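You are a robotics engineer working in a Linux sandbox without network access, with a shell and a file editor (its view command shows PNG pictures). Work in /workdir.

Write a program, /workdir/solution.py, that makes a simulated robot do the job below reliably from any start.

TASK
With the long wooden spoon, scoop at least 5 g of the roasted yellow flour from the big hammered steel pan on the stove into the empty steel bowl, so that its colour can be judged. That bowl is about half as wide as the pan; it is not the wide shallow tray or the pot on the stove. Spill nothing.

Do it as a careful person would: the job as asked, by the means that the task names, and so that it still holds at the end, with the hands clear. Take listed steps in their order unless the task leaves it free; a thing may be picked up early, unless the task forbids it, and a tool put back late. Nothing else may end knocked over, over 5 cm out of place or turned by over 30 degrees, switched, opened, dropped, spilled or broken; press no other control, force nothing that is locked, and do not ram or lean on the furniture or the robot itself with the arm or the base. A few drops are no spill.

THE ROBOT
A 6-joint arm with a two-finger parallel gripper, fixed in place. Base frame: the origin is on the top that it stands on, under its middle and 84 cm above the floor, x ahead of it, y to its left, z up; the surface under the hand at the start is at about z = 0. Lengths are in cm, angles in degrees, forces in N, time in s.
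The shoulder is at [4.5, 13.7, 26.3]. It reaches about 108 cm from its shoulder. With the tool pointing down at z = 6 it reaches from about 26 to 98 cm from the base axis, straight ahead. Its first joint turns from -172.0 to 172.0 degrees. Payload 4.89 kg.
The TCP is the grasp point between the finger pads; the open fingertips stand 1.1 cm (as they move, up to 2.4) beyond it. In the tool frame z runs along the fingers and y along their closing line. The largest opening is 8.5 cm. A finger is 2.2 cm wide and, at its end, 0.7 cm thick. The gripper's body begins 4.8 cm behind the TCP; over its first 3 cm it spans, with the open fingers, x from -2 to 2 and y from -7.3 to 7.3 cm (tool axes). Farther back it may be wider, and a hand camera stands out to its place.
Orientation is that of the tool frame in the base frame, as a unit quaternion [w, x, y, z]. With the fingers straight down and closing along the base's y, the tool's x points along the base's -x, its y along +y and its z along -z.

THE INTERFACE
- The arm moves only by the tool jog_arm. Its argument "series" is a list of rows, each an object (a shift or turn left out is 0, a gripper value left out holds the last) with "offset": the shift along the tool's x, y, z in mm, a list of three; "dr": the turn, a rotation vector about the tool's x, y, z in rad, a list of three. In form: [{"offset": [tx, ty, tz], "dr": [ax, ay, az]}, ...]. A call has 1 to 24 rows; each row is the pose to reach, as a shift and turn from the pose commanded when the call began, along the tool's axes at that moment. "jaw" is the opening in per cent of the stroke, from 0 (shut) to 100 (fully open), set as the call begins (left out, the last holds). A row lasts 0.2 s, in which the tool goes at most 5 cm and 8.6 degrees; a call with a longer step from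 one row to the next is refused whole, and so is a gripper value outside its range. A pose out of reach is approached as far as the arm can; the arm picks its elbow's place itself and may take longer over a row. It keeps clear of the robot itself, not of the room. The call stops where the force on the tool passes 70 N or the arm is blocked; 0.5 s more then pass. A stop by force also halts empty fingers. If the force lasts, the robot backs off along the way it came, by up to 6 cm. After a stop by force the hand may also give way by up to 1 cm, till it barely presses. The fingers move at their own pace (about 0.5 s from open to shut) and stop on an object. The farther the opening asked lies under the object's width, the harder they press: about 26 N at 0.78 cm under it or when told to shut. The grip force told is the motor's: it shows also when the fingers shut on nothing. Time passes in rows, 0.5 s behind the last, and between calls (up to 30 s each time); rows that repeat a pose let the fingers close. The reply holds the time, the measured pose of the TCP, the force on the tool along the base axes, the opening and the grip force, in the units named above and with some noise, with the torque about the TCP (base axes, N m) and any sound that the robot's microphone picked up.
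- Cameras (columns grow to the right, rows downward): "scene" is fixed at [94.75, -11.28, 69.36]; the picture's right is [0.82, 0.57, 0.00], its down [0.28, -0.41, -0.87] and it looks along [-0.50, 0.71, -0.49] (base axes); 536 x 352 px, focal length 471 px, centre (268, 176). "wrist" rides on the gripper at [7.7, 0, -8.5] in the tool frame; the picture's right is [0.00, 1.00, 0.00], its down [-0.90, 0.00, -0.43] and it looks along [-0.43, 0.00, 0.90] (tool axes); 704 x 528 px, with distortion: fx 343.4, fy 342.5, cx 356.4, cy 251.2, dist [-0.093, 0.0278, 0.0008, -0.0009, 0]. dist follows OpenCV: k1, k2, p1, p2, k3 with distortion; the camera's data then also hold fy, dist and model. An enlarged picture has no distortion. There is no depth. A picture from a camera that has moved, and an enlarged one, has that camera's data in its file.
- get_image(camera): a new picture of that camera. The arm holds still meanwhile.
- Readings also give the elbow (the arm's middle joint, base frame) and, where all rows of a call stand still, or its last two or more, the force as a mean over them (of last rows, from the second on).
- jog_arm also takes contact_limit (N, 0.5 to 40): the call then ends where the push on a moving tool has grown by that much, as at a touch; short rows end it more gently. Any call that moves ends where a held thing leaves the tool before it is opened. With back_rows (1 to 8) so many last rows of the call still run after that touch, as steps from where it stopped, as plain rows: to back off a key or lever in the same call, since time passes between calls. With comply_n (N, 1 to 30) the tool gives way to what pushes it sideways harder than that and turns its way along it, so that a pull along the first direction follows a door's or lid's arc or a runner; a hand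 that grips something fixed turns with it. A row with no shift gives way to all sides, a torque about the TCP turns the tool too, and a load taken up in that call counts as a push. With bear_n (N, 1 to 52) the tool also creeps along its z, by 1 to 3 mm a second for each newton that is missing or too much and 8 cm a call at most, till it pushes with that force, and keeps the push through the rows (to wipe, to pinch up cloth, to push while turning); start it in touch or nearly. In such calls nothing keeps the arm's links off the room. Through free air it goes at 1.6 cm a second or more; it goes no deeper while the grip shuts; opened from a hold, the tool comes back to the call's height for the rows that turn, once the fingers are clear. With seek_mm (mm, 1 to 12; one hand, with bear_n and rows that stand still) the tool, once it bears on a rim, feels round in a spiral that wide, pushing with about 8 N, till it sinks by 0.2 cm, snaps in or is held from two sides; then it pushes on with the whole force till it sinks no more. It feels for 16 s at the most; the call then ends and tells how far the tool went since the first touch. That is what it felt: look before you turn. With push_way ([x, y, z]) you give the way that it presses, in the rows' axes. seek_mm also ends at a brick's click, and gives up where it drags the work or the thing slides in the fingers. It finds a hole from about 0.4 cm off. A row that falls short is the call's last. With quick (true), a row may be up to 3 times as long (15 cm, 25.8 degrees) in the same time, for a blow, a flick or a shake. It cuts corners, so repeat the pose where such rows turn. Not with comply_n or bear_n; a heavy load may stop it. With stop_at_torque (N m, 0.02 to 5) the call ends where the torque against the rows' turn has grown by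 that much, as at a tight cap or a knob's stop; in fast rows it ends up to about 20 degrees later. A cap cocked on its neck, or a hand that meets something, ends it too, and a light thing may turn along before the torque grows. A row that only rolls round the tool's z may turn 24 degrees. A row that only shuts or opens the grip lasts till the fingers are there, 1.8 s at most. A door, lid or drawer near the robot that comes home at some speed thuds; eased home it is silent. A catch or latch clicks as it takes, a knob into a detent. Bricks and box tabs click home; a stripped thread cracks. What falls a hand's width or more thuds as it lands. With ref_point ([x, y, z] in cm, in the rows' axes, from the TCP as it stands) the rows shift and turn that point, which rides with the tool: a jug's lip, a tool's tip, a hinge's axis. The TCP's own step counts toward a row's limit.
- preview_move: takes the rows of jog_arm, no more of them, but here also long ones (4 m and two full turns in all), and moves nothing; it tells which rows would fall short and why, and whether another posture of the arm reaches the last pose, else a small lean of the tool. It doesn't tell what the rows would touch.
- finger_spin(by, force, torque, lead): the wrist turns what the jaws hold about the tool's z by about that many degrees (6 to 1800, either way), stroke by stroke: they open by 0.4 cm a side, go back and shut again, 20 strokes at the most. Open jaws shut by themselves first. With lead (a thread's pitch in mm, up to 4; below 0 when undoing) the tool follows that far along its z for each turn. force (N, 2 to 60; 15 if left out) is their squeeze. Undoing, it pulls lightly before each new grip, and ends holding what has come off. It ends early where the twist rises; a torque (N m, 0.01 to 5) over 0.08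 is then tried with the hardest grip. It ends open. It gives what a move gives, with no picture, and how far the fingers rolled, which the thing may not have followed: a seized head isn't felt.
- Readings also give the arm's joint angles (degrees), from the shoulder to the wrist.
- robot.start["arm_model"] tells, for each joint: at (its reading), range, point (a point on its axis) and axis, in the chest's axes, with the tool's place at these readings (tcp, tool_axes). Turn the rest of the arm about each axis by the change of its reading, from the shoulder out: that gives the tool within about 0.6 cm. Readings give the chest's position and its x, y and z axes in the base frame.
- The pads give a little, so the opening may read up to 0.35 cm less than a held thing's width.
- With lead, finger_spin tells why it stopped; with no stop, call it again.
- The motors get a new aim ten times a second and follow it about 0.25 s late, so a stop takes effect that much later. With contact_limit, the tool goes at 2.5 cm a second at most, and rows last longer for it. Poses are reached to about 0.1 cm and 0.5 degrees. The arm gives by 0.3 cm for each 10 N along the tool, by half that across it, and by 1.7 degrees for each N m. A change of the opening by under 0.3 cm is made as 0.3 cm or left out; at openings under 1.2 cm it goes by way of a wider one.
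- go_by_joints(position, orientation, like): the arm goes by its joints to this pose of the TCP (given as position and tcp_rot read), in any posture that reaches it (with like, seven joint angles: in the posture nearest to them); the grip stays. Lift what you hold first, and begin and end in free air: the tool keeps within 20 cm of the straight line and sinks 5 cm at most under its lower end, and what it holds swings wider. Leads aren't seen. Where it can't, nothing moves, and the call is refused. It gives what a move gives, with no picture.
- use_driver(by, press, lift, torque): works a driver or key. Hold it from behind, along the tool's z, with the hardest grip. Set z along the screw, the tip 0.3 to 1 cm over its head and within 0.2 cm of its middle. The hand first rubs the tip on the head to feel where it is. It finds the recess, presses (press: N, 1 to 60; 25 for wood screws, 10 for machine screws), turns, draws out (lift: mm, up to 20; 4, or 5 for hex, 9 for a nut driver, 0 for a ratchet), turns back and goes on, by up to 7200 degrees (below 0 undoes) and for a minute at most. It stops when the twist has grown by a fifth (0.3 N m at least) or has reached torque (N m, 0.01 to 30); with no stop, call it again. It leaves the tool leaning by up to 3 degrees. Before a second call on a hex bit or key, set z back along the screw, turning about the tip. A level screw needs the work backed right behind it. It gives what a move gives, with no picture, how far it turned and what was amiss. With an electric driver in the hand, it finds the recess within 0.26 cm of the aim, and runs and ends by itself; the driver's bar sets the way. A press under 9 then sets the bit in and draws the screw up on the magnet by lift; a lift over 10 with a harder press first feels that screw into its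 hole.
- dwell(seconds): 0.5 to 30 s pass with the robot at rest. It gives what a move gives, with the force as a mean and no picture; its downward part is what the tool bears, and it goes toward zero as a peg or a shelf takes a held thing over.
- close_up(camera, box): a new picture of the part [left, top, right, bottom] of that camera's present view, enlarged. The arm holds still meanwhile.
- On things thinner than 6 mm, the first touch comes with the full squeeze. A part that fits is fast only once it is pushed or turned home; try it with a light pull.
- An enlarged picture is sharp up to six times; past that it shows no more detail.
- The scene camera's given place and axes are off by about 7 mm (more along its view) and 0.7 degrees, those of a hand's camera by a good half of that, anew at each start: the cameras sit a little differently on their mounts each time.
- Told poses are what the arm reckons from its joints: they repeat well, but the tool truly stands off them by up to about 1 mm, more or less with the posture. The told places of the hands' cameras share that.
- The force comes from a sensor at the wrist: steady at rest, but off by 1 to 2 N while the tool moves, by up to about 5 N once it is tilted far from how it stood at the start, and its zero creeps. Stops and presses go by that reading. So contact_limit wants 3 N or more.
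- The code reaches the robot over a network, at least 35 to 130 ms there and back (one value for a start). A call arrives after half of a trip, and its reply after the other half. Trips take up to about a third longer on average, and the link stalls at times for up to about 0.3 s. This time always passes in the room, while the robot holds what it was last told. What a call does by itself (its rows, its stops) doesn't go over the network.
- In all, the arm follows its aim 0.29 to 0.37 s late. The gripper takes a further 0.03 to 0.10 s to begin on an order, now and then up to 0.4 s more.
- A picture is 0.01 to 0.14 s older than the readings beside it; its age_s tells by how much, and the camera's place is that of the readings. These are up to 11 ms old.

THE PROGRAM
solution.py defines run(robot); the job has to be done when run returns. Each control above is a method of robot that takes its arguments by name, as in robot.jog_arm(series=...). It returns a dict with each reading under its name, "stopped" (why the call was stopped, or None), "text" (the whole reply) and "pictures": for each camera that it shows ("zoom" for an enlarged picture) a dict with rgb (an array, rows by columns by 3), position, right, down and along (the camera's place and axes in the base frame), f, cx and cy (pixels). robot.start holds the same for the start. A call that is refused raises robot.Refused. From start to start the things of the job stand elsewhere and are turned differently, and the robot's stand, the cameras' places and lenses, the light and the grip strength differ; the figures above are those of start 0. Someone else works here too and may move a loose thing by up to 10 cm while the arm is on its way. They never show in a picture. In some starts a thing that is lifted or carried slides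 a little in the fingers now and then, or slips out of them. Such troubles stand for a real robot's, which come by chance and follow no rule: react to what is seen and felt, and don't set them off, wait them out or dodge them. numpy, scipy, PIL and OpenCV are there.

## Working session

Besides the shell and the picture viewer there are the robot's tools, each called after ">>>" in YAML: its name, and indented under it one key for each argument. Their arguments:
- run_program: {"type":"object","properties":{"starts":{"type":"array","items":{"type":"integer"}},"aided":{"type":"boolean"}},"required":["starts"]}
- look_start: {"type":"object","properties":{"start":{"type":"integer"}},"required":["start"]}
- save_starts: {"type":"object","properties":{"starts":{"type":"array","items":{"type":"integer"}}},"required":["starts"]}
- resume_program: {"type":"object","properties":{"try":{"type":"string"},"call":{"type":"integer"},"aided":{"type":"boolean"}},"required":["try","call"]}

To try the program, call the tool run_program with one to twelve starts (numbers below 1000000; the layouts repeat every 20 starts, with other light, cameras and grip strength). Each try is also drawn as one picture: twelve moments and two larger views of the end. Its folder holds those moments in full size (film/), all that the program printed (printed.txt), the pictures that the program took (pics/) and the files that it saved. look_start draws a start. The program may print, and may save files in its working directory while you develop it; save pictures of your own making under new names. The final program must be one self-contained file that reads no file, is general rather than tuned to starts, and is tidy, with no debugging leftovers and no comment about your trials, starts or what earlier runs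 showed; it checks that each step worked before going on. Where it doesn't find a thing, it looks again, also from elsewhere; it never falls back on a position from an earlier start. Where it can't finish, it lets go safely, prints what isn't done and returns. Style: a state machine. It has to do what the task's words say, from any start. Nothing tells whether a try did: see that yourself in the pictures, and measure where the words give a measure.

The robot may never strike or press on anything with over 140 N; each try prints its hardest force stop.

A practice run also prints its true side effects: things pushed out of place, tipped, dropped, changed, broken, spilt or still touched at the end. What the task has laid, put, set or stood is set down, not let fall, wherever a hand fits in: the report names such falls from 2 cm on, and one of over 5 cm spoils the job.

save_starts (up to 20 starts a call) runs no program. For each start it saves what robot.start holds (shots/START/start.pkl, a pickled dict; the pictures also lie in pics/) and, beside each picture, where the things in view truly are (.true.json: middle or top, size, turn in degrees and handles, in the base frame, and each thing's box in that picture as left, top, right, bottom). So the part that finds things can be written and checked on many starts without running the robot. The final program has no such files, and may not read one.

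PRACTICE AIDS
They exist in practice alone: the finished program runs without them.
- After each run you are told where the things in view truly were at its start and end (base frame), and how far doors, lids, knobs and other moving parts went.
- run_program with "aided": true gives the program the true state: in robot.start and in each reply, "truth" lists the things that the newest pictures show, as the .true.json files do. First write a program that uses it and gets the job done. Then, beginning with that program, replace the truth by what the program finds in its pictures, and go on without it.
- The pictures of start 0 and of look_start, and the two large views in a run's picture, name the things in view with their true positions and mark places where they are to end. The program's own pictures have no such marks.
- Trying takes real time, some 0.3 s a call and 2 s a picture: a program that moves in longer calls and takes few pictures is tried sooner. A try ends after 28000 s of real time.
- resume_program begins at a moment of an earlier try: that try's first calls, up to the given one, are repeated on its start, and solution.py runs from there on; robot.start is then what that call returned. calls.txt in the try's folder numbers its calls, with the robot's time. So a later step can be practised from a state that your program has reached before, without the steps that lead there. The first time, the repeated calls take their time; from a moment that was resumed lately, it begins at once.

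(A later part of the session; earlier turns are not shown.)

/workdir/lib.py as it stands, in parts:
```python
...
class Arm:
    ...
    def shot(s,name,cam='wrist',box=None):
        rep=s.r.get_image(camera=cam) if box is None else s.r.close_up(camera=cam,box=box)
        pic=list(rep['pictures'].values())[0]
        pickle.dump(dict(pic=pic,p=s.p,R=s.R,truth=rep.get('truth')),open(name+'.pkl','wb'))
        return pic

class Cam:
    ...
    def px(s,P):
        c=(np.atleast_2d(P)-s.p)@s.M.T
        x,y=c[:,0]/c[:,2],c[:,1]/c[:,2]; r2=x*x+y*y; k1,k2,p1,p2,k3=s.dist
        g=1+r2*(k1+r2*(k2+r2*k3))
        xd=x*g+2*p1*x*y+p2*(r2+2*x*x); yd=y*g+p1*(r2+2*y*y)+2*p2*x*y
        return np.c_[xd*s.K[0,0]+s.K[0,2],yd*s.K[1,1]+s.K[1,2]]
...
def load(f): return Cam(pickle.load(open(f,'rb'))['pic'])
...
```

>>> run_program:
  starts: [0,1,2,3,4,6,7,8,14,16]
  aided: true

```text
start 0: the program ran to its end; ended at 64 s after 38 calls; force stops 0; side effects: none; picture: runs/008_start0/film.png
truly, at the start (base frame, cm): wooden spoon middle [72.8, 48.3, 18.8], turned -26.0 degrees; hammered steel kadhai pan middle [65.0, 55.0, 16.1], turned 0.0 degrees; large steel bowl middle [35.0, 46.0, 3.0], turned 0.0 degrees; steel almond bowl middle [41.5, 21.5, 2.0], turned 0.0 degrees; pot tongs handle middle [64.1, 31.0, 1.3], turned to -6.0 degrees (shut -6.0, open 35.0); steel pot tongs middle [62.8, 28.6, 1.6], turned -119.0 degrees; steel cashew bowl middle [30.5, 22.0, 2.0], turned 0.0 degrees
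truly, at the end (base frame, cm): wooden spoon middle [73.0, 48.1, 19.0], turned -25.0 degrees; hammered steel kadhai pan middle [65.0, 55.0, 16.1], turned 0.0 degrees; large steel bowl middle [35.0, 46.0, 3.0], turned 0.0 degrees; black pan support middle [64.7, 54.2, 10.3], turned 36.0 degrees; steel cashew bowl middle [30.5, 22.0, 2.0], turned 0.0 degrees; steel almond bowl middle [41.5, 21.5, 2.0], turned 0.0 degrees; dial middle [32.0, 77.0, 4.8], turned to 0.0 degrees (shut 0.0, open 355.0)
truly, parts that move: pot tongs handle turns from -6 (shut) to 35 (open) degrees: -6 at the start, -6 to -6 on the way, -6 at the end; left gas knob turns from 0 (shut) to 180 (open) degrees: -0 at the start, -0 to -0 on the way, -0 at the end; middle gas knob turns from 0 (shut) to 180 (open) degrees: -0 at the start, -0 to -0 on the way, -0 at the end; right gas knob turns from 0 (shut) to 180 (open) degrees: -0 at the start, -0 to -0 on the way, -0 at the end; lighter plunger slides from 0 (shut) to 14 (open) mm: -0 at the start, -0 to -0 on the way, -0 at the end; dial turns from 0 (shut) to 355 (open) degrees: 0 at the start, 0 to 0 on the way, 0 at the end
  inhand 14 16.5 [-8.6  0.1  0. ] [1.   0.01 0.  ] w 0.73 tcp [79.93, 44.88, 22.12]
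down 55.4 [79.98, 44.8, 22.25] F [-1.4, -3.5, 3.4] T [-0.24, 0.24, 0.05] w 0.67 25.6 [8.5, 50.8, 0.0, 71.4, 32.0, -34.5, 69.2] None [{'centre': [72.8, 48.3, 19.0], 'yaw': -26.0, 'tilt': 21, 'foot_top_z': [12.6, 25.4]}]

start 1: the program ran to its end; ended at 62 s after 38 calls; force stops 0; side effects: none; picture: runs/008_start1/film.png
truly, at the start (base frame, cm): wooden spoon middle [62.8, 48.3, 18.8], turned -26.0 degrees; hammered steel kadhai pan middle [55.0, 55.0, 16.1], turned 0.0 degrees; large steel bowl middle [25.0, 46.0, 3.0], turned 0.0 degrees; black pan support middle [54.7, 54.2, 10.3], turned 36.0 degrees; pot tongs handle middle [54.1, 31.0, 1.3], turned to -6.0 degrees (shut -6.0, open 35.0); steel pot tongs middle [52.8, 28.6, 1.6], turned -119.0 degrees; left gas knob middle [71.7, 37.7, 4.9], turned to -0.0 degrees (shut 0.0, open 180.0); steel ghee spoon middle [77.0, 21.1, 3.5], turned -50.0 degrees; steel ghee bowl middle [75.3, 23.9, 2.4], turned 0.0 degrees; middle gas knob middle [82.6, 37.7, 4.9], turned to -0.0 degrees (shut 0.0, open 180.0); steel almond bowl middle [31.5, 21.5, 2.0], turned 0.0 degrees
truly, at the end (base frame, cm): wooden spoon middle [63.4, 48.1, 19.3], turned -26.0 degrees; hammered steel kadhai pan middle [55.0, 55.0, 16.1], turned 0.0 degrees; large steel bowl middle [25.0, 46.0, 3.0], turned 0.0 degrees; black pan support middle [54.7, 54.2, 10.3], turned 36.0 degrees; steel cashew bowl middle [20.5, 22.0, 2.0], turned 0.0 degrees; steel almond bowl middle [31.5, 21.5, 2.0], turned 0.0 degrees; dial middle [22.0, 77.0, 4.8], turned to 0.0 degrees (shut 0.0, open 355.0)
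truly, parts that move: pot tongs handle turns from -6 (shut) to 35 (open) degrees: -6 at the start, -6 to -6 on the way, -6 at the end; left gas knob turns from 0 (shut) to 180 (open) degrees: -0 at the start, -0 to -0 on the way, -0 at the end; middle gas knob turns from 0 (shut) to 180 (open) degrees: -0 at the start, -0 to -0 on the way, -0 at the end; right gas knob turns from 0 (shut) to 180 (open) degrees: -0 at the start, -0 to -0 on the way, -0 at the end; lighter plunger slides from 0 (shut) to 14 (open) mm: -0 at the start, -0 to -0 on the way, -0 at the end; dial turns from 0 (shut) to 355 (open) degrees: 0 at the start, 0 to 0 on the way, 0 at the end
  inhand 14 16.0 [-8.6  0.2  0. ] [ 1.    0.01 -0.  ] w 0.68 tcp [69.93, 44.81, 22.09]
  inhand 30 48.6 [-8.2  0.2  0.2] [ 1.    0.   -0.01] w 0.68 tcp [71.23, 44.21, 26.23]
down 53.6 [70.09, 44.73, 22.24] F [5.9, -2.1, -1.0] T [0.79, 0.05, 0.93] w 0.72 20.7 [10.0, 40.5, 0.0, 91.8, 42.3, -36.1, 69.1] None [{'centre': [63.3, 48.2, 19.2], 'yaw': -26.0, 'tilt': 20, 'foot_top_z': [12.9, 25.4]}]

start 2: the program ran to its end; ended at 62 s after 38 calls; force stops 0; side effects: none; picture: runs/008_start2/film.png
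truly, at the start (base frame, cm): wooden spoon middle [72.8, 48.3, 18.8], turned -26.0 degrees; hammered steel kadhai pan middle [65.0, 55.0, 16.1], turned 0.0 degrees; large steel bowl middle [35.0, 46.0, 3.0], turned 0.0 degrees
truly, at the end (base frame, cm): wooden spoon middle [73.0, 48.1, 19.1], turned -25.0 degrees; hammered steel kadhai pan middle [65.0, 55.0, 16.1], turned 0.0 degrees; large steel bowl middle [35.0, 46.0, 3.0], turned 0.0 degrees; left brass burner middle [64.7, 54.2, 10.3], turned 0.0 degrees; black pan support middle [64.7, 54.2, 10.3], turned 36.0 degrees; steel cashew bowl middle [30.5, 22.0, 2.0], turned 0.0 degrees; steel almond bowl middle [41.5, 21.5, 2.0], turned 0.0 degrees; dial middle [32.0, 77.0, 4.8], turned to 0.0 degrees (shut 0.0, open 355.0)
truly, parts that move: pot tongs handle turns from -6 (shut) to 35 (open) degrees: -6 at the start, -6 to -6 on the way, -6 at the end; left gas knob turns from 0 (shut) to 180 (open) degrees: -0 at the start, -0 to -0 on the way, -0 at the end; middle gas knob turns from 0 (shut) to 180 (open) degrees: -0 at the start, -0 to -0 on the way, -0 at the end; right gas knob turns from 0 (shut) to 180 (open) degrees: -0 at the start, -0 to -0 on the way, -0 at the end; dial turns from 0 (shut) to 355 (open) degrees: 0 at the start, 0 to 0 on the way, 0 at the end
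  inhand 14 16.4 [-8.6  0.2 -0. ] [ 1. -0. -0.] w 0.69 tcp [79.88, 44.86, 22.16]
down 54.1 [80.04, 44.74, 22.27] F [0.5, -0.9, -0.3] T [0.15, 0.07, 0.0] w 0.69 19.4 [8.4, 50.9, 0.0, 71.3, 32.0, -34.3, 68.9] None [{'centre': [72.9, 48.2, 19.0], 'yaw': -26.0, 'tilt': 21, 'foot_top_z': [12.6, 25.5]}]

start 3: the program ran to its end; ended at 61 s after 38 calls; force stops 0; side effects: none; picture: runs/008_start3/film.png
truly, at the start (base frame, cm): wooden spoon middle [67.8, 48.3, 18.8], turned -26.0 degrees; hammered steel kadhai pan middle [60.0, 55.0, 16.1], turned 0.0 degrees; large steel bowl middle [30.0, 46.0, 3.0], turned 0.0 degrees; big steel spoon middle [-1.0, 44.3, 0.2], turned 12.0 degrees; steel sugar bowl middle [-4.0, 25.0, 3.1], turned 0.0 degrees; wide steel mixing tray middle [1.0, 74.0, 2.0], turned 0.0 degrees; steel raisin bowl middle [14.5, 21.0, 2.0], turned 0.0 degrees
truly, at the end (base frame, cm): wooden spoon middle [68.1, 48.2, 19.1], turned -26.0 degrees; hammered steel kadhai pan middle [60.0, 55.0, 16.1], turned 0.0 degrees; large steel bowl middle [30.0, 46.0, 3.0], turned 0.0 degrees; black pan support middle [59.7, 54.2, 10.3], turned 36.0 degrees; steel cashew bowl middle [25.5, 22.0, 2.0], turned 0.0 degrees; steel almond bowl middle [36.5, 21.5, 2.0], turned 0.0 degrees; dial middle [27.0, 77.0, 4.8], turned to 0.0 degrees (shut 0.0, open 355.0)
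truly, parts that move: pot tongs handle turns from -6 (shut) to 35 (open) degrees: -6 at the start, -6 to -6 on the way, -6 at the end; left gas knob turns from 0 (shut) to 180 (open) degrees: -0 at the start, -0 to -0 on the way, -0 at the end; middle gas knob turns from 0 (shut) to 180 (open) degrees: -0 at the start, -0 to -0 on the way, -0 at the end; right gas knob turns from 0 (shut) to 180 (open) degrees: -0 at the start, -0 to -0 on the way, -0 at the end; lighter plunger slides from 0 (shut) to 14 (open) mm: -0 at the start, -0 to -0 on the way, -0 at the end; dial turns from 0 (shut) to 355 (open) degrees: 0 at the start, 0 to 0 on the way, 0 at the end
  inhand 14 15.6 [-8.6  0.3  0. ] [1.   0.01 0.  ] w 0.67 tcp [74.87, 44.87, 22.17]
down 52.4 [74.99, 44.79, 22.27] F [0.5, 1.9, 6.2] T [-0.16, 0.25, -0.18] w 0.72 25.3 [9.2, 45.3, 0.0, 82.2, 37.2, -35.4, 69.1] None [{'centre': [67.9, 48.3, 19.0], 'yaw': -26.0, 'tilt': 20, 'foot_top_z': [12.7, 25.3]}]

start 4: the program ran to its end; ended at 62 s after 38 calls; force stops 0; side effects: none; picture: runs/008_start4/film.png
truly, at the start (base frame, cm): wooden spoon middle [67.8, 48.3, 18.8], turned -26.0 degrees; hammered steel kadhai pan middle [60.0, 55.0, 16.1], turned 0.0 degrees; large steel bowl middle [30.0, 46.0, 3.0], turned 0.0 degrees; black pan support middle [59.7, 54.2, 10.3], turned 36.0 degrees; steel almond bowl middle [36.5, 21.5, 2.0], turned 0.0 degrees
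truly, at the end (base frame, cm): wooden spoon middle [68.0, 48.4, 19.1], turned -25.0 degrees; hammered steel kadhai pan middle [60.0, 55.0, 16.1], turned 0.0 degrees; large steel bowl middle [30.0, 46.0, 3.0], turned 0.0 degrees; black pan support middle [59.7, 54.2, 10.3], turned 36.0 degrees; steel cashew bowl middle [25.5, 22.0, 2.0], turned 0.0 degrees; steel almond bowl middle [36.5, 21.5, 2.0], turned 0.0 degrees; dial middle [27.0, 77.0, 4.8], turned to 0.0 degrees (shut 0.0, open 355.0)
truly, parts that move: pot tongs handle turns from -6 (shut) to 35 (open) degrees: -6 at the start, -6 to -6 on the way, -6 at the end; left gas knob turns from 0 (shut) to 180 (open) degrees: -0 at the start, -0 to -0 on the way, -0 at the end; middle gas knob turns from 0 (shut) to 180 (open) degrees: -0 at the start, -0 to -0 on the way, -0 at the end; right gas knob turns from 0 (shut) to 180 (open) degrees: -0 at the start, -0 to -0 on the way, -0 at the end; lighter plunger slides from 0 (shut) to 14 (open) mm: -0 at the start, -0 to -0 on the way, -0 at the end; dial turns from 0 (shut) to 355 (open) degrees: 0 at the start, 0 to 0 on the way, 0 at the end
  inhand 14 15.2 [-8.5  0.2  0.1] [ 1.    0.01 -0.  ] w 0.68 tcp [74.84, 44.91, 22.1]
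down 53.6 [75.02, 44.83, 22.19] F [0.7, -0.9, 2.4] T [-0.02, 0.22, 0.14] w 0.68 21.8 [9.2, 45.6, 0.0, 82.0, 37.6, -34.9, 69.3] None [{'centre': [67.9, 48.3, 19.0], 'yaw': -26.0, 'tilt': 20, 'foot_top_z': [12.7, 25.4]}]

start 6: the program ran to its end; ended at 62 s after 38 calls; force stops 0; side effects: none; picture: runs/008_start6/film.png
truly, at the start (base frame, cm): wooden spoon middle [72.8, 48.3, 18.8], turned -26.0 degrees; hammered steel kadhai pan middle [65.0, 55.0, 16.1], turned 0.0 degrees; large steel bowl middle [35.0, 46.0, 3.0], turned 0.0 degrees; steel cashew bowl middle [30.5, 22.0, 2.0], turned 0.0 degrees; steel almond bowl middle [41.5, 21.5, 2.0], turned 0.0 degrees; steel raisin bowl middle [19.5, 21.0, 2.0], turned 0.0 degrees
truly, at the end (base frame, cm): wooden spoon middle [73.2, 48.1, 19.2], turned -26.0 degrees; hammered steel kadhai pan middle [65.0, 55.0, 16.1], turned 0.0 degrees; large steel bowl middle [35.0, 46.0, 3.0], turned 0.0 degrees; black pan support middle [64.7, 54.2, 10.3], turned 36.0 degrees; steel cashew bowl middle [30.5, 22.0, 2.0], turned 0.0 degrees; steel almond bowl middle [41.5, 21.5, 2.0], turned 0.0 degrees; dial middle [32.0, 77.0, 4.8], turned to 0.0 degrees (shut 0.0, open 355.0)
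truly, parts that move: pot tongs handle turns from -6 (shut) to 35 (open) degrees: -6 at the start, -6 to -6 on the way, -6 at the end; left gas knob turns from 0 (shut) to 180 (open) degrees: -0 at the start, -0 to -0 on the way, -0 at the end; middle gas knob turns from 0 (shut) to 180 (open) degrees: -0 at the start, -0 to -0 on the way, -0 at the end; right gas knob turns from 0 (shut) to 180 (open) degrees: -0 at the start, -0 to -0 on the way, -0 at the end; lighter plunger slides from 0 (shut) to 14 (open) mm: -0 at the start, -0 to -0 on the way, -0 at the end; dial turns from 0 (shut) to 355 (open) degrees: 0 at the start, 0 to 0 on the way, 0 at the end
  inhand 14 15.2 [-8.6  0.2  0.1] [1.   0.01 0.01] w 0.67 tcp [79.89, 44.83, 22.18]
down 53.3 [80.08, 44.76, 22.29] F [-0.3, 1.8, 6.3] T [-0.19, 0.41, -0.1] w 0.72 26.4 [8.5, 50.8, 0.0, 71.3, 32.0, -34.7, 69.1] None [{'centre': [72.9, 48.3, 19.0], 'yaw': -26.0, 'tilt': 20, 'foot_top_z': [12.7, 25.4]}]
  MOVED 33 jog_arm 55.6 wooden spoon [72.9 48.3 19. ] [73.2 48.1 19.2] -26.0 19 tcp [80.07, 44.76, 22.27]

start 7: the program ran to its end; ended at 64 s after 38 calls; force stops 0; side effects: none; picture: runs/008_start7/film.png
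truly, at the start (base frame, cm): wooden spoon middle [72.8, 48.3, 18.8], turned -26.0 degrees; hammered steel kadhai pan middle [65.0, 55.0, 16.1], turned 0.0 degrees; large steel bowl middle [35.0, 46.0, 3.0], turned 0.0 degrees; steel almond bowl middle [41.5, 21.5, 2.0], turned 0.0 degrees; steel cashew bowl middle [30.5, 22.0, 2.0], turned 0.0 degrees
truly, at the end (base frame, cm): wooden spoon middle [73.0, 48.1, 19.1], turned -26.0 degrees; hammered steel kadhai pan middle [65.0, 55.0, 16.1], turned 0.0 degrees; large steel bowl middle [35.0, 46.0, 3.0], turned 0.0 degrees; black pan support middle [64.7, 54.2, 10.3], turned 36.0 degrees; steel cashew bowl middle [30.5, 22.0, 2.0], turned 0.0 degrees; steel almond bowl middle [41.5, 21.5, 2.0], turned 0.0 degrees; dial middle [32.0, 77.0, 4.8], turned to 0.0 degrees (shut 0.0, open 355.0)
truly, parts that move: pot tongs handle turns from -6 (shut) to 35 (open) degrees: -6 at the start, -6 to -6 on the way, -6 at the end; left gas knob turns from 0 (shut) to 180 (open) degrees: -0 at the start, -0 to -0 on the way, -0 at the end; middle gas knob turns from 0 (shut) to 180 (open) degrees: -0 at the start, -0 to -0 on the way, -0 at the end; right gas knob turns from 0 (shut) to 180 (open) degrees: -0 at the start, -0 to -0 on the way, -0 at the end; lighter plunger slides from 0 (shut) to 14 (open) mm: -0 at the start, -0 to -0 on the way, -0 at the end; dial turns from 0 (shut) to 355 (open) degrees: 0 at the start, 0 to 0 on the way, 0 at the end
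  inhand 14 17.2 [-8.5  0.2 -0.1] [ 1.    0.01 -0.  ] w 0.67 tcp [79.85, 44.96, 22.13]
down 55.7 [80.01, 44.74, 22.22] F [-0.4, 1.9, 3.7] T [0.12, 0.31, -0.3] w 0.67 34.4 [8.5, 50.9, 0.0, 71.4, 32.3, -34.3, 69.2] None [{'centre': [72.9, 48.1, 19.0], 'yaw': -26.0, 'tilt': 21, 'foot_top_z': [12.6, 25.4]}]

start 8: the program ran to its end; ended at 64 s after 38 calls; force stops 0; side effects: none; picture: runs/008_start8/film.png
truly, at the start (base frame, cm): wooden spoon middle [72.8, 48.3, 18.8], turned -26.0 degrees; hammered steel kadhai pan middle [65.0, 55.0, 16.1], turned 0.0 degrees; large steel bowl middle [35.0, 46.0, 3.0], turned 0.0 degrees
truly, at the end (base frame, cm): wooden spoon middle [73.0, 48.4, 19.1], turned -25.0 degrees; hammered steel kadhai pan middle [65.0, 55.0, 16.1], turned 0.0 degrees; large steel bowl middle [35.0, 46.0, 3.0], turned 0.0 degrees; black pan support middle [64.7, 54.2, 10.3], turned 36.0 degrees; steel cashew bowl middle [30.5, 22.0, 2.0], turned 0.0 degrees; steel almond bowl middle [41.5, 21.5, 2.0], turned 0.0 degrees; dial middle [32.0, 77.0, 4.8], turned to 0.0 degrees (shut 0.0, open 355.0)
truly, parts that move: pot tongs handle turns from -6 (shut) to 35 (open) degrees: -6 at the start, -6 to -6 on the way, -6 at the end; left gas knob turns from 0 (shut) to 180 (open) degrees: -0 at the start, -0 to -0 on the way, -0 at the end; middle gas knob turns from 0 (shut) to 180 (open) degrees: -0 at the start, -0 to -0 on the way, -0 at the end; right gas knob turns from 0 (shut) to 180 (open) degrees: -0 at the start, -0 to -0 on the way, -0 at the end; lighter plunger slides from 0 (shut) to 14 (open) mm: -0 at the start, -0 to -0 on the way, -0 at the end; dial turns from 0 (shut) to 355 (open) degrees: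 0 at the start, 0 to 0 on the way, 0 at the end
  inhand 14 17.2 [-8.6  0.2  0. ] [ 1.   -0.01  0.  ] w 0.66 tcp [79.9, 44.92, 22.14]
down 55.4 [80.03, 44.89, 22.18] F [2.3, -1.0, 3.5] T [-0.18, 0.24, 0.29] w 0.66 34.0 [8.5, 51.0, 0.0, 71.1, 32.1, -34.3, 69.4] None [{'centre': [72.8, 48.3, 19.0], 'yaw': -26.0, 'tilt': 20, 'foot_top_z': [12.7, 25.4]}]
  MOVED 33 jog_arm 57.1 wooden spoon [72.8 48.3 19. ] [73.  48.2 19.2] -25.0 18 tcp [80.02, 44.89, 22.18]

start 14: the program ran to its end; ended at 62 s after 38 calls; force stops 0; side effects: none; picture: runs/008_start14/film.png
truly, at the start (base frame, cm): wooden spoon middle [72.8, 48.3, 18.8], turned -26.0 degrees; hammered steel kadhai pan middle [65.0, 55.0, 16.1], turned 0.0 degrees; large steel bowl middle [35.0, 46.0, 3.0], turned 0.0 degrees; big steel spoon middle [4.0, 44.3, 0.2], turned 12.0 degrees
truly, at the end (base frame, cm): wooden spoon middle [73.4, 48.4, 19.1], turned -25.0 degrees; hammered steel kadhai pan middle [65.0, 55.0, 16.1], turned 0.0 degrees; large steel bowl middle [35.0, 46.0, 3.0], turned 0.0 degrees; black pan support middle [64.7, 54.2, 10.3], turned 36.0 degrees; steel cashew bowl middle [30.5, 22.0, 2.0], turned 0.0 degrees; steel almond bowl middle [41.5, 21.5, 2.0], turned 0.0 degrees; dial middle [32.0, 77.0, 4.8], turned to 0.0 degrees (shut 0.0, open 355.0)
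truly, parts that move: pot tongs handle turns from -6 (shut) to 35 (open) degrees: -6 at the start, -6 to -6 on the way, -6 at the end; left gas knob turns from 0 (shut) to 180 (open) degrees: -0 at the start, -0 to -0 on the way, -0 at the end; middle gas knob turns from 0 (shut) to 180 (open) degrees: -0 at the start, -0 to -0 on the way, -0 at the end; right gas knob turns from 0 (shut) to 180 (open) degrees: -0 at the start, -0 to -0 on the way, -0 at the end; lighter plunger slides from 0 (shut) to 14 (open) mm: -0 at the start, -0 to -0 on the way, -0 at the end; dial turns from 0 (shut) to 355 (open) degrees: 0 at the start, 0 to 0 on the way, 0 at the end
  inhand 14 15.7 [-8.5  0.1  0.2] [ 1. -0. -0.] w 0.68 tcp [79.79, 44.85, 22.09]
  inhand 27 40.4 [-8.2  0.3  0.1] [ 1.   -0.   -0.01] w 0.68 tcp [43.71, 38.69, 25.57]
down 53.6 [80.04, 44.79, 22.21] F [-0.3, 0.0, -1.1] T [0.27, 0.12, -0.17] w 0.68 33.5 [8.5, 50.8, 0.0, 71.4, 32.2, -34.6, 69.1] None [{'centre': [73.2, 48.3, 19.1], 'yaw': -27.0, 'tilt': 21, 'foot_top_z': [12.6, 25.6]}]

start 16: the program ran to its end; ended at 60 s after 38 calls; force stops 0; side effects: none; picture: runs/008_start16/film.png
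truly, at the start (base frame, cm): wooden spoon middle [72.8, 48.3, 18.8], turned -26.0 degrees; hammered steel kadhai pan middle [65.0, 55.0, 16.1], turned 0.0 degrees; large steel bowl middle [35.0, 46.0, 3.0], turned 0.0 degrees; steel almond bowl middle [41.5, 21.5, 2.0], turned 0.0 degrees; steel cashew bowl middle [30.5, 22.0, 2.0], turned 0.0 degrees
truly, at the end (base frame, cm): wooden spoon middle [72.9, 48.4, 19.0], turned -27.0 degrees; hammered steel kadhai pan middle [65.0, 55.0, 16.1], turned 0.0 degrees; large steel bowl middle [35.0, 46.0, 3.0], turned 0.0 degrees; black pan support middle [64.7, 54.2, 10.3], turned 36.0 degrees; steel cashew bowl middle [30.5, 22.0, 2.0], turned 0.0 degrees; steel almond bowl middle [41.5, 21.5, 2.0], turned 0.0 degrees; dial middle [32.0, 77.0, 4.8], turned to 0.0 degrees (shut 0.0, open 355.0)
truly, parts that move: pot tongs handle turns from -6 (shut) to 35 (open) degrees: -6 at the start, -6 to -6 on the way, -6 at the end; left gas knob turns from 0 (shut) to 180 (open) degrees: -0 at the start, -0 to -0 on the way, -0 at the end; middle gas knob turns from 0 (shut) to 180 (open) degrees: -0 at the start, -0 to -0 on the way, -0 at the end; right gas knob turns from 0 (shut) to 180 (open) degrees: -0 at the start, -0 to -0 on the way, -0 at the end; lighter plunger slides from 0 (shut) to 14 (open) mm: -0 at the start, -0 to -0 on the way, -0 at the end; dial turns from 0 (shut) to 355 (open) degrees: 0 at the start, 0 to 0 on the way, 0 at the end
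  inhand 14 15.5 [-8.6  0.2  0. ] [ 1.    0.01 -0.  ] w 0.68 tcp [79.87, 44.85, 22.16]
  inhand 21 27.7 [-8.2  0.3  0.1] [1. 0. 0.] w 0.68 tcp [50.74, 32.89, 21.97]
  inhand 25 34.1 [-8.7  0.2  0.2] [ 1.   -0.   -0.02] w 0.68 tcp [50.08, 33.41, 16.15]
  inhand 26 37.0 [-9.1  0.3  0.2] [ 1.   -0.   -0.01] w 0.68 tcp [47.75, 35.25, 21.48]
  inhand 28 42.7 [-9.6  0.3  0.3] [ 1.   -0.   -0.02] w 0.68 tcp [50.41, 33.0, 16.47]
  inhand 30 47.2 [-8.8  0.3  0.2] [ 1.    0.   -0.02] w 0.68 tcp [81.27, 44.18, 26.32]
down 52.1 [79.99, 44.78, 22.22] F [2.6, 0.0, 5.0] T [-0.04, 0.46, 0.42] w 0.68 36.1 [8.6, 50.7, 0.0, 71.8, 32.6, -35.0, 69.4] None [{'centre': [72.7, 48.6, 18.9], 'yaw': -27.0, 'tilt': 20, 'foot_top_z': [12.5, 25.2]}]
  MOVED 33 jog_arm 53.8 wooden spoon [72.7 48.6 18.9] [72.9 48.4 19. ] -27.0 19 tcp [79.97, 44.8, 22.14]
```

```bash
cd /workdir; cat > pk.py <<'E'
import sys,pickle,cv2,numpy as np,glob
# pk.py out cols scale crop(x0,y0,x1,y1|-) files...
out,cols,sc,crop=sys.argv[1],int(sys.argv[2]),float(sys.argv[3]),sys.argv[4]
ims=[]
for f in sys.argv[5:]:
    i=pickle.load(open(f,'rb'))['pic']['rgb'][:,:,::-1] if f.endswith('pkl') else cv2.imread(f)
    if crop!='-':
        x0,y0,x1,y1=map(int,crop.split(',')); i=i[y0:y1,x0:x1]
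    i=cv2.resize(np.ascontiguousarray(i),None,fx=sc,fy=sc,interpolation=cv2.INTER_AREA if sc<1 else cv2.INTER_CUBIC)
    cv2.putText(i,f.replace('runs/','').replace('pics/','')[-34:],(3,12),0,0.4,(0,0,255),1); ims.append(i)
h=max(i.shape[0] for i in ims); w=max(i.shape[1] for i in ims)
M=np.zeros(((len(ims)+cols-1)//cols*h,cols*w,3),np.uint8)
for k,i in enumerate(ims): M[k//cols*h:k//cols*h+i.shape[0],k%cols*w:k%cols*w+i.shape[1]]=i
cv2.imwrite(out,M)
E
python3 pk.py v/a.png 4 1.5 250,100,470,300 runs/00[78]*/chk.pkl; python3 pk.py v/b.png 4 0.7 - runs/00[78]*/load.pkl
```

```text
(no output)
```

View /workdir/v/a.png

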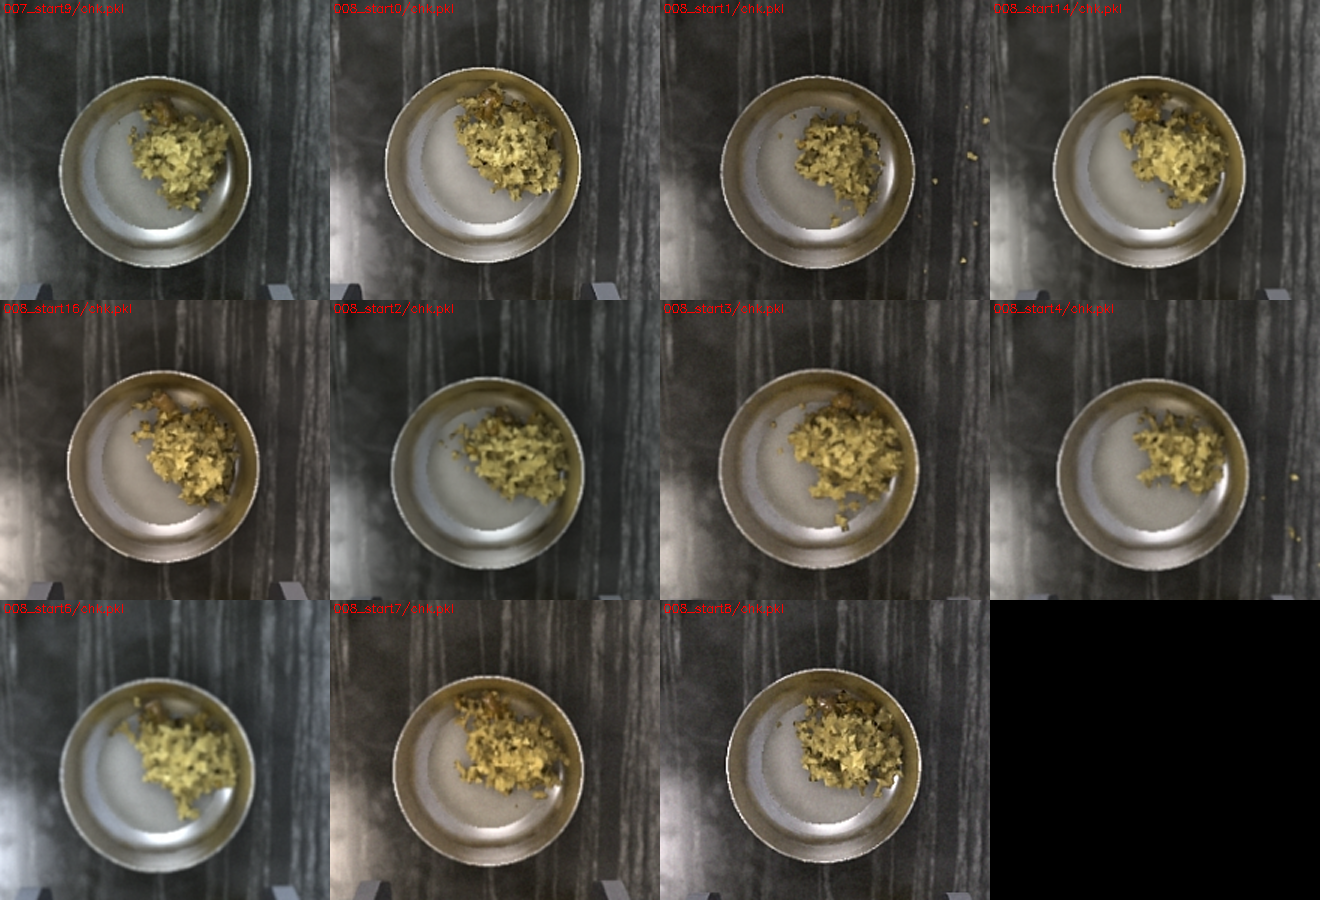

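View /workdir/v/b.png

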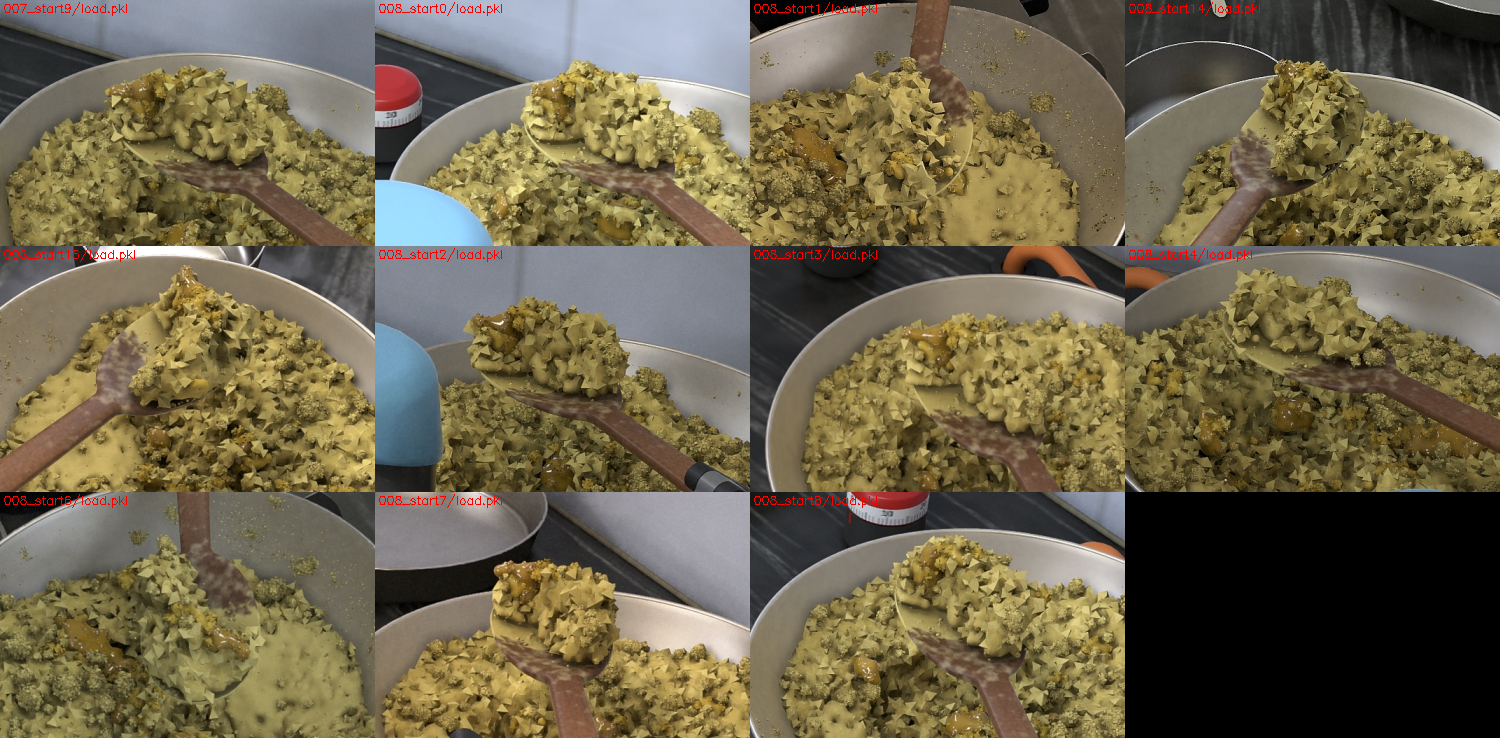

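```bash
cd /workdir; python3 pk.py v/a.png 3 2 150,170,400,352 runs/008_start1/{sl,sm,sb}.pkl;  python3 pk.py v/b.png 3 2 100,130,350,312 runs/008_start4/{sl,sm,sb}.pkl; python3 pk.py v/c.png 2 1 - runs/008_start{1,4}/chk.pkl; python3 pk.py v/d.png 1 1 - v/a.png v/b.png v/c.png
```

```text
(no output)
```

View /workdir/v/d.png

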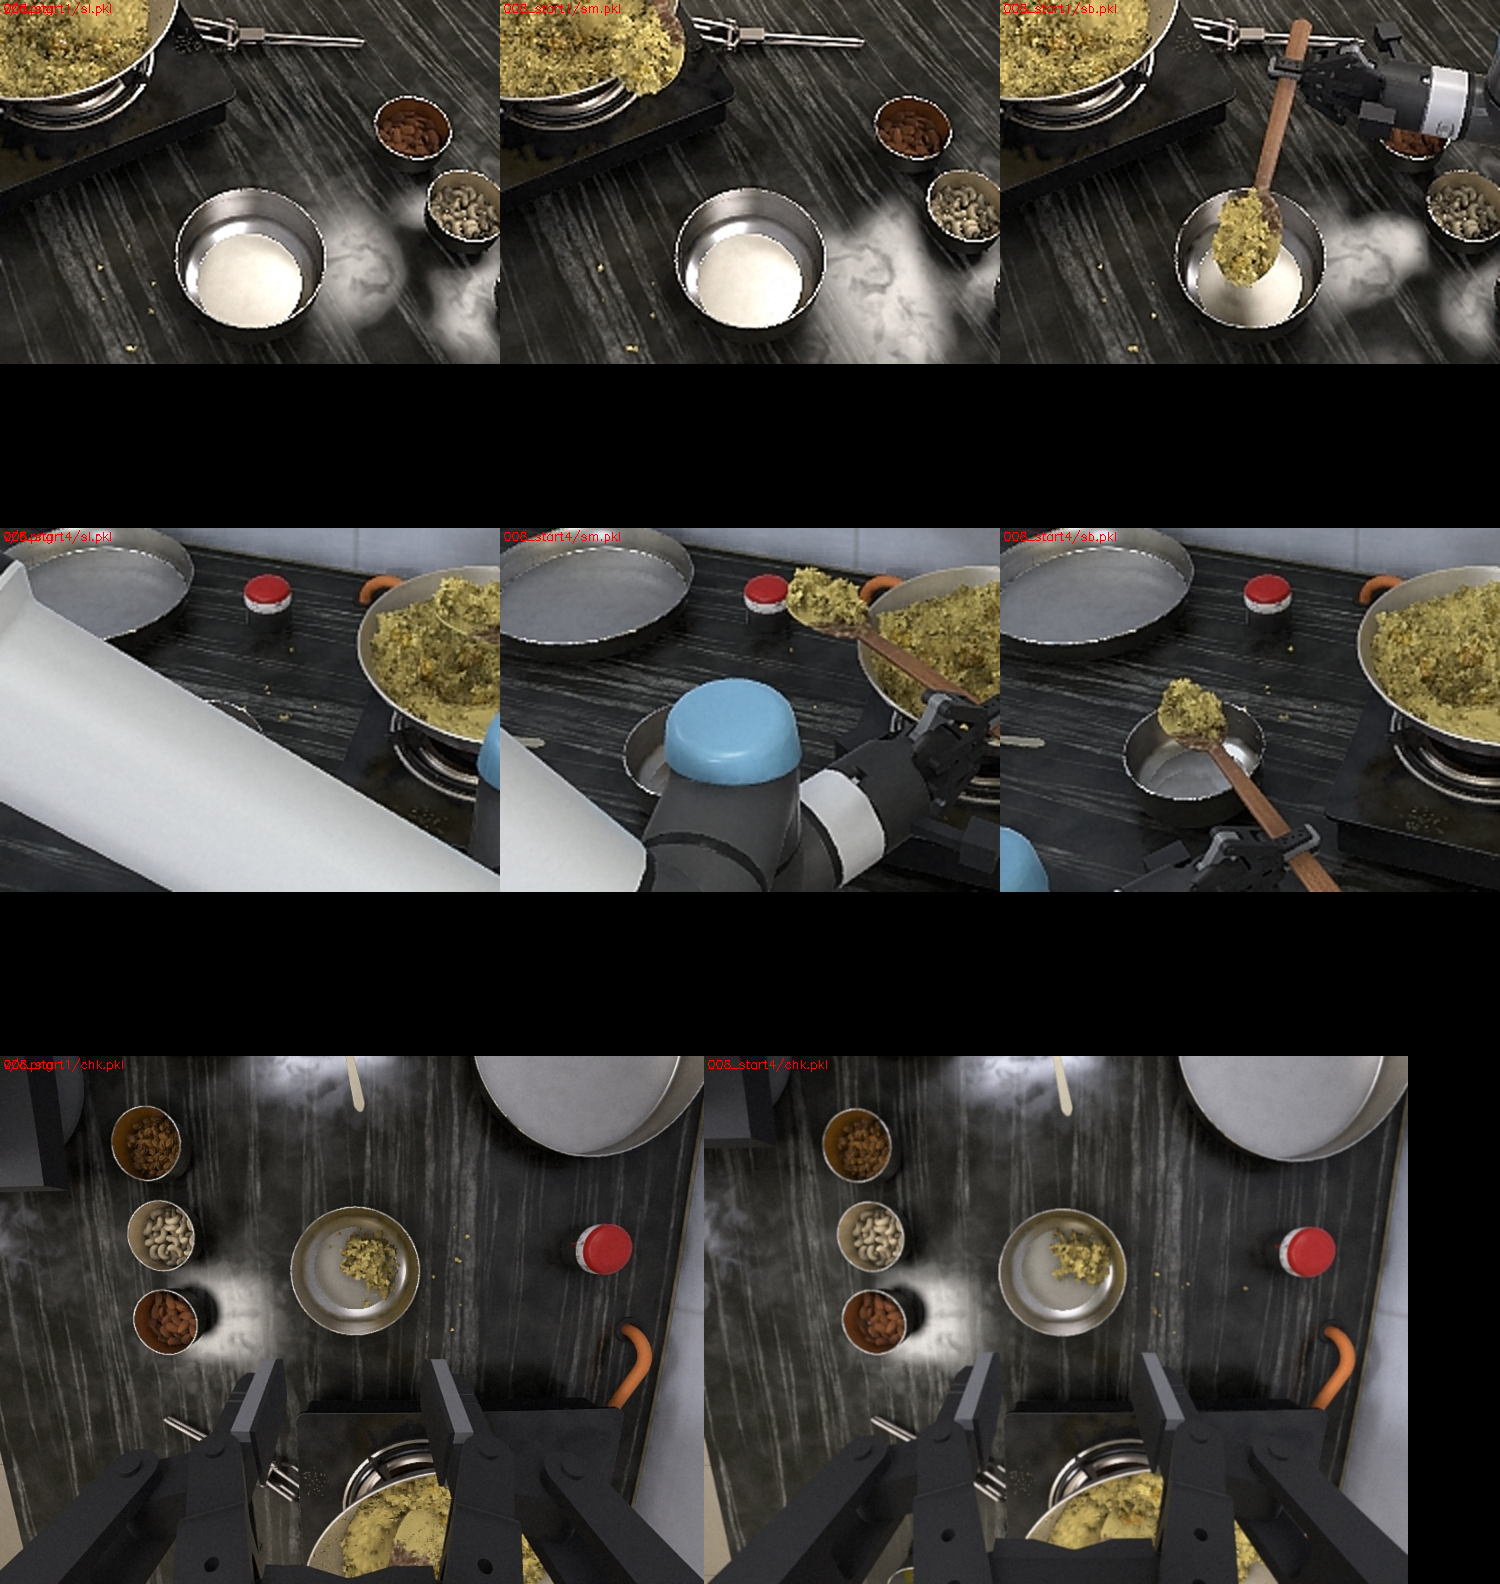

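```bash
cd /workdir; python3 pk.py v/a.png 3 2 150,170,400,352 runs/008_start1/{sv,sl}.pkl; python3 pk.py v/b.png 4 0.6 - runs/008_start{1,4,3,6}/pre.pkl runs/008_start{1,4,3,6}/shut.pkl; python3 pk.py v/d.png 1 1 - v/a.png v/b.png; cat runs/008_start1/calls.txt | head -20
```

```text
1 1.1 s jog_arm
2 3.4 s jog_arm
3 3.5 s get_image
4 5.4 s jog_arm
5 5.5 s get_image
6 7.4 s jog_arm
7 7.5 s get_image
8 7.6 s get_image
9 10.8 s go_by_joints
10 12.3 s jog_arm
11 12.4 s get_image
12 14.1 s jog_arm
13 16.0 s jog_arm
14 16.1 s get_image
15 17.6 s jog_arm
16 19.9 s jog_arm
17 20.0 s close_up
18 20.1 s get_image
19 24.2 s jog_arm
20 24.3 s get_image
```

View /workdir/v/d.png

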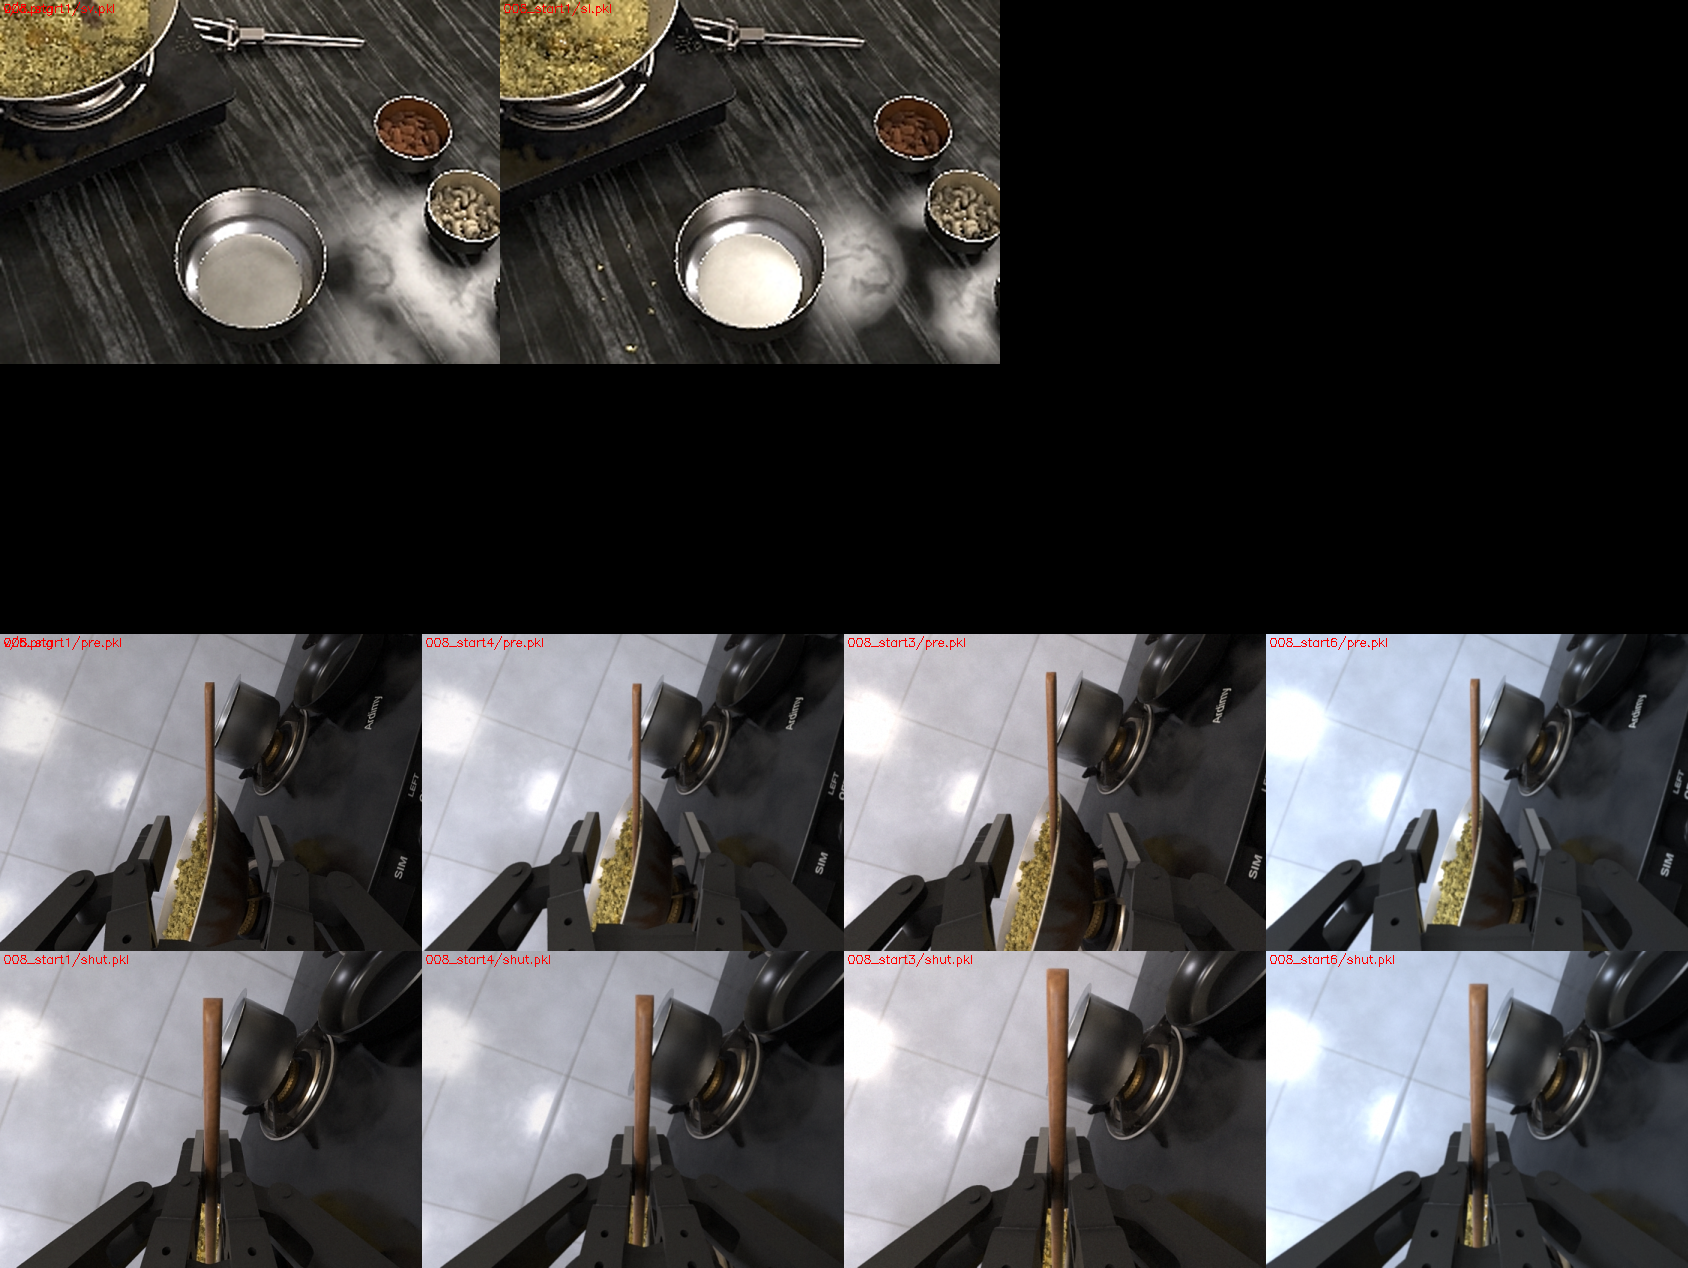

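```bash
cd /workdir; cat > ex6.py <<'E'
def run(robot):
    a=Arm(robot); a.scene=Cam(robot.get_image(camera='scene')['pictures']['scene'])
    a.shot('a','scene',[150,170,400,334])
    a.run([(a.p,a.R)]*4,jaw=0)
    a.shot('b','scene',[150,170,400,334])
E
cat lib.py ex6.py > solution.py
cat > t.py <<'E'
from lib import *
D='runs/008_start0/'
c1,c2=load(D+'v1.pkl'),load(D+'v2.pkl')
D='runs/002_start0/'
c1,c2=load(D+'w0.pkl'),load(D+'w1.pkl'); print(c1.p,c2.p)
D='runs/008_start0/'
c1,c2=load(D+'v1.pkl'),load(D+'v2.pkl')
xs=np.arange(51,79,0.1); ys=np.arange(41,69,0.1); X,Y=np.meshgrid(xs,ys,indexing='ij')
zs=np.arange(12,21,0.15); sc=[]
def warp(c,z):
    uv=c.px(np.c_[X.ravel(),Y.ravel(),np.full(X.size,z)]).astype(np.float32).reshape(*X.shape,2)
    g=cv2.remap(cv2.cvtColor(c.rgb,cv2.COLOR_RGB2GRAY).astype(np.float32),uv[...,0],uv[...,1],cv2.INTER_LINEAR)
    g=cv2.GaussianBlur(g,(0,0),1.0); return g-cv2.GaussianBlur(g,(0,0),5)
B=lambda a:cv2.GaussianBlur(a,(0,0),7)
for z in zs:
    a,b=warp(c1,z),warp(c2,z); sc.append(B(a*b)/np.sqrt(B(a*a)*B(b*b)+1e-3))
sc=np.array(sc); H=zs[sc.argmax(0)]; Q=sc.max(0)
np.set_printoptions(precision=1,suppress=True,linewidth=200)
print('    ',ys[20:-10:20])
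for i in range(20,270,20): print(xs[i].round(),np.where(Q[i,20:-10:20]>0.4,H[i,20:-10:20],0))
E
python3 t.py
```

```text
[51.7  52.04 52.21] [57.36 51.96 53.72]
     [43. 45. 47. 49. 51. 53. 55. 57. 59. 61. 63. 65. 67.]
53.0 [ 0.  20.3 20.3 20.   0.  18.5 18.6 18.8 19.1  0.   0.   0.   0. ]
55.0 [20.3 20.3 18.2 18.  18.2 18.  18.  18.5  0.   0.   0.   0.   0. ]
57.0 [20.4  0.   0.  17.7 17.4 17.4 17.4 17.7 18.   0.   0.   0.   0. ]
59.0 [20.4 16.5 16.5 15.3  0.  17.1 17.4 17.4 17.7  0.   0.   0.   0. ]
61.0 [ 0.  16.5 15.8 15.3 15.2  0.   0.  17.1 17.3 17.9  0.   0.   0. ]
63.0 [ 0.   0.  15.8 15.9 15.5 18.2 18.6  0.  17.3 17.7  0.   0.   0. ]
65.0 [ 0.  16.2 15.8  0.  16.8 19.2  0.  18.  17.7 17.7 17.9  0.   0. ]
67.0 [ 0.  16.5 16.2 16.1 17.1  0.  18.  18.5 18.9 17.9 18.3  0.   0. ]
69.0 [20.4 16.8 16.5  0.  14.1 17.1 17.  17.6 18.6 19.1 18.6 17.6 17.4]
71.0 [20.4 16.8  0.  17.9 14.1 17.1 16.8  0.  18.5  0.  18.6  0.   0. ]
73.0 [20.4 20.4  0.  15.2  0.   0.  17.  17.9 18.5 18.8 20.3 20.   0. ]
75.0 [ 0.   0.   0.  20.9  0.  17.4 17.6 17.7 18.8 20.1 19.8 20.   0. ]
77.0 [18.3  0.  20.6 20.6 20.9 20.9 20.  19.8 19.7 19.7 19.8 20.9  0. ]
```

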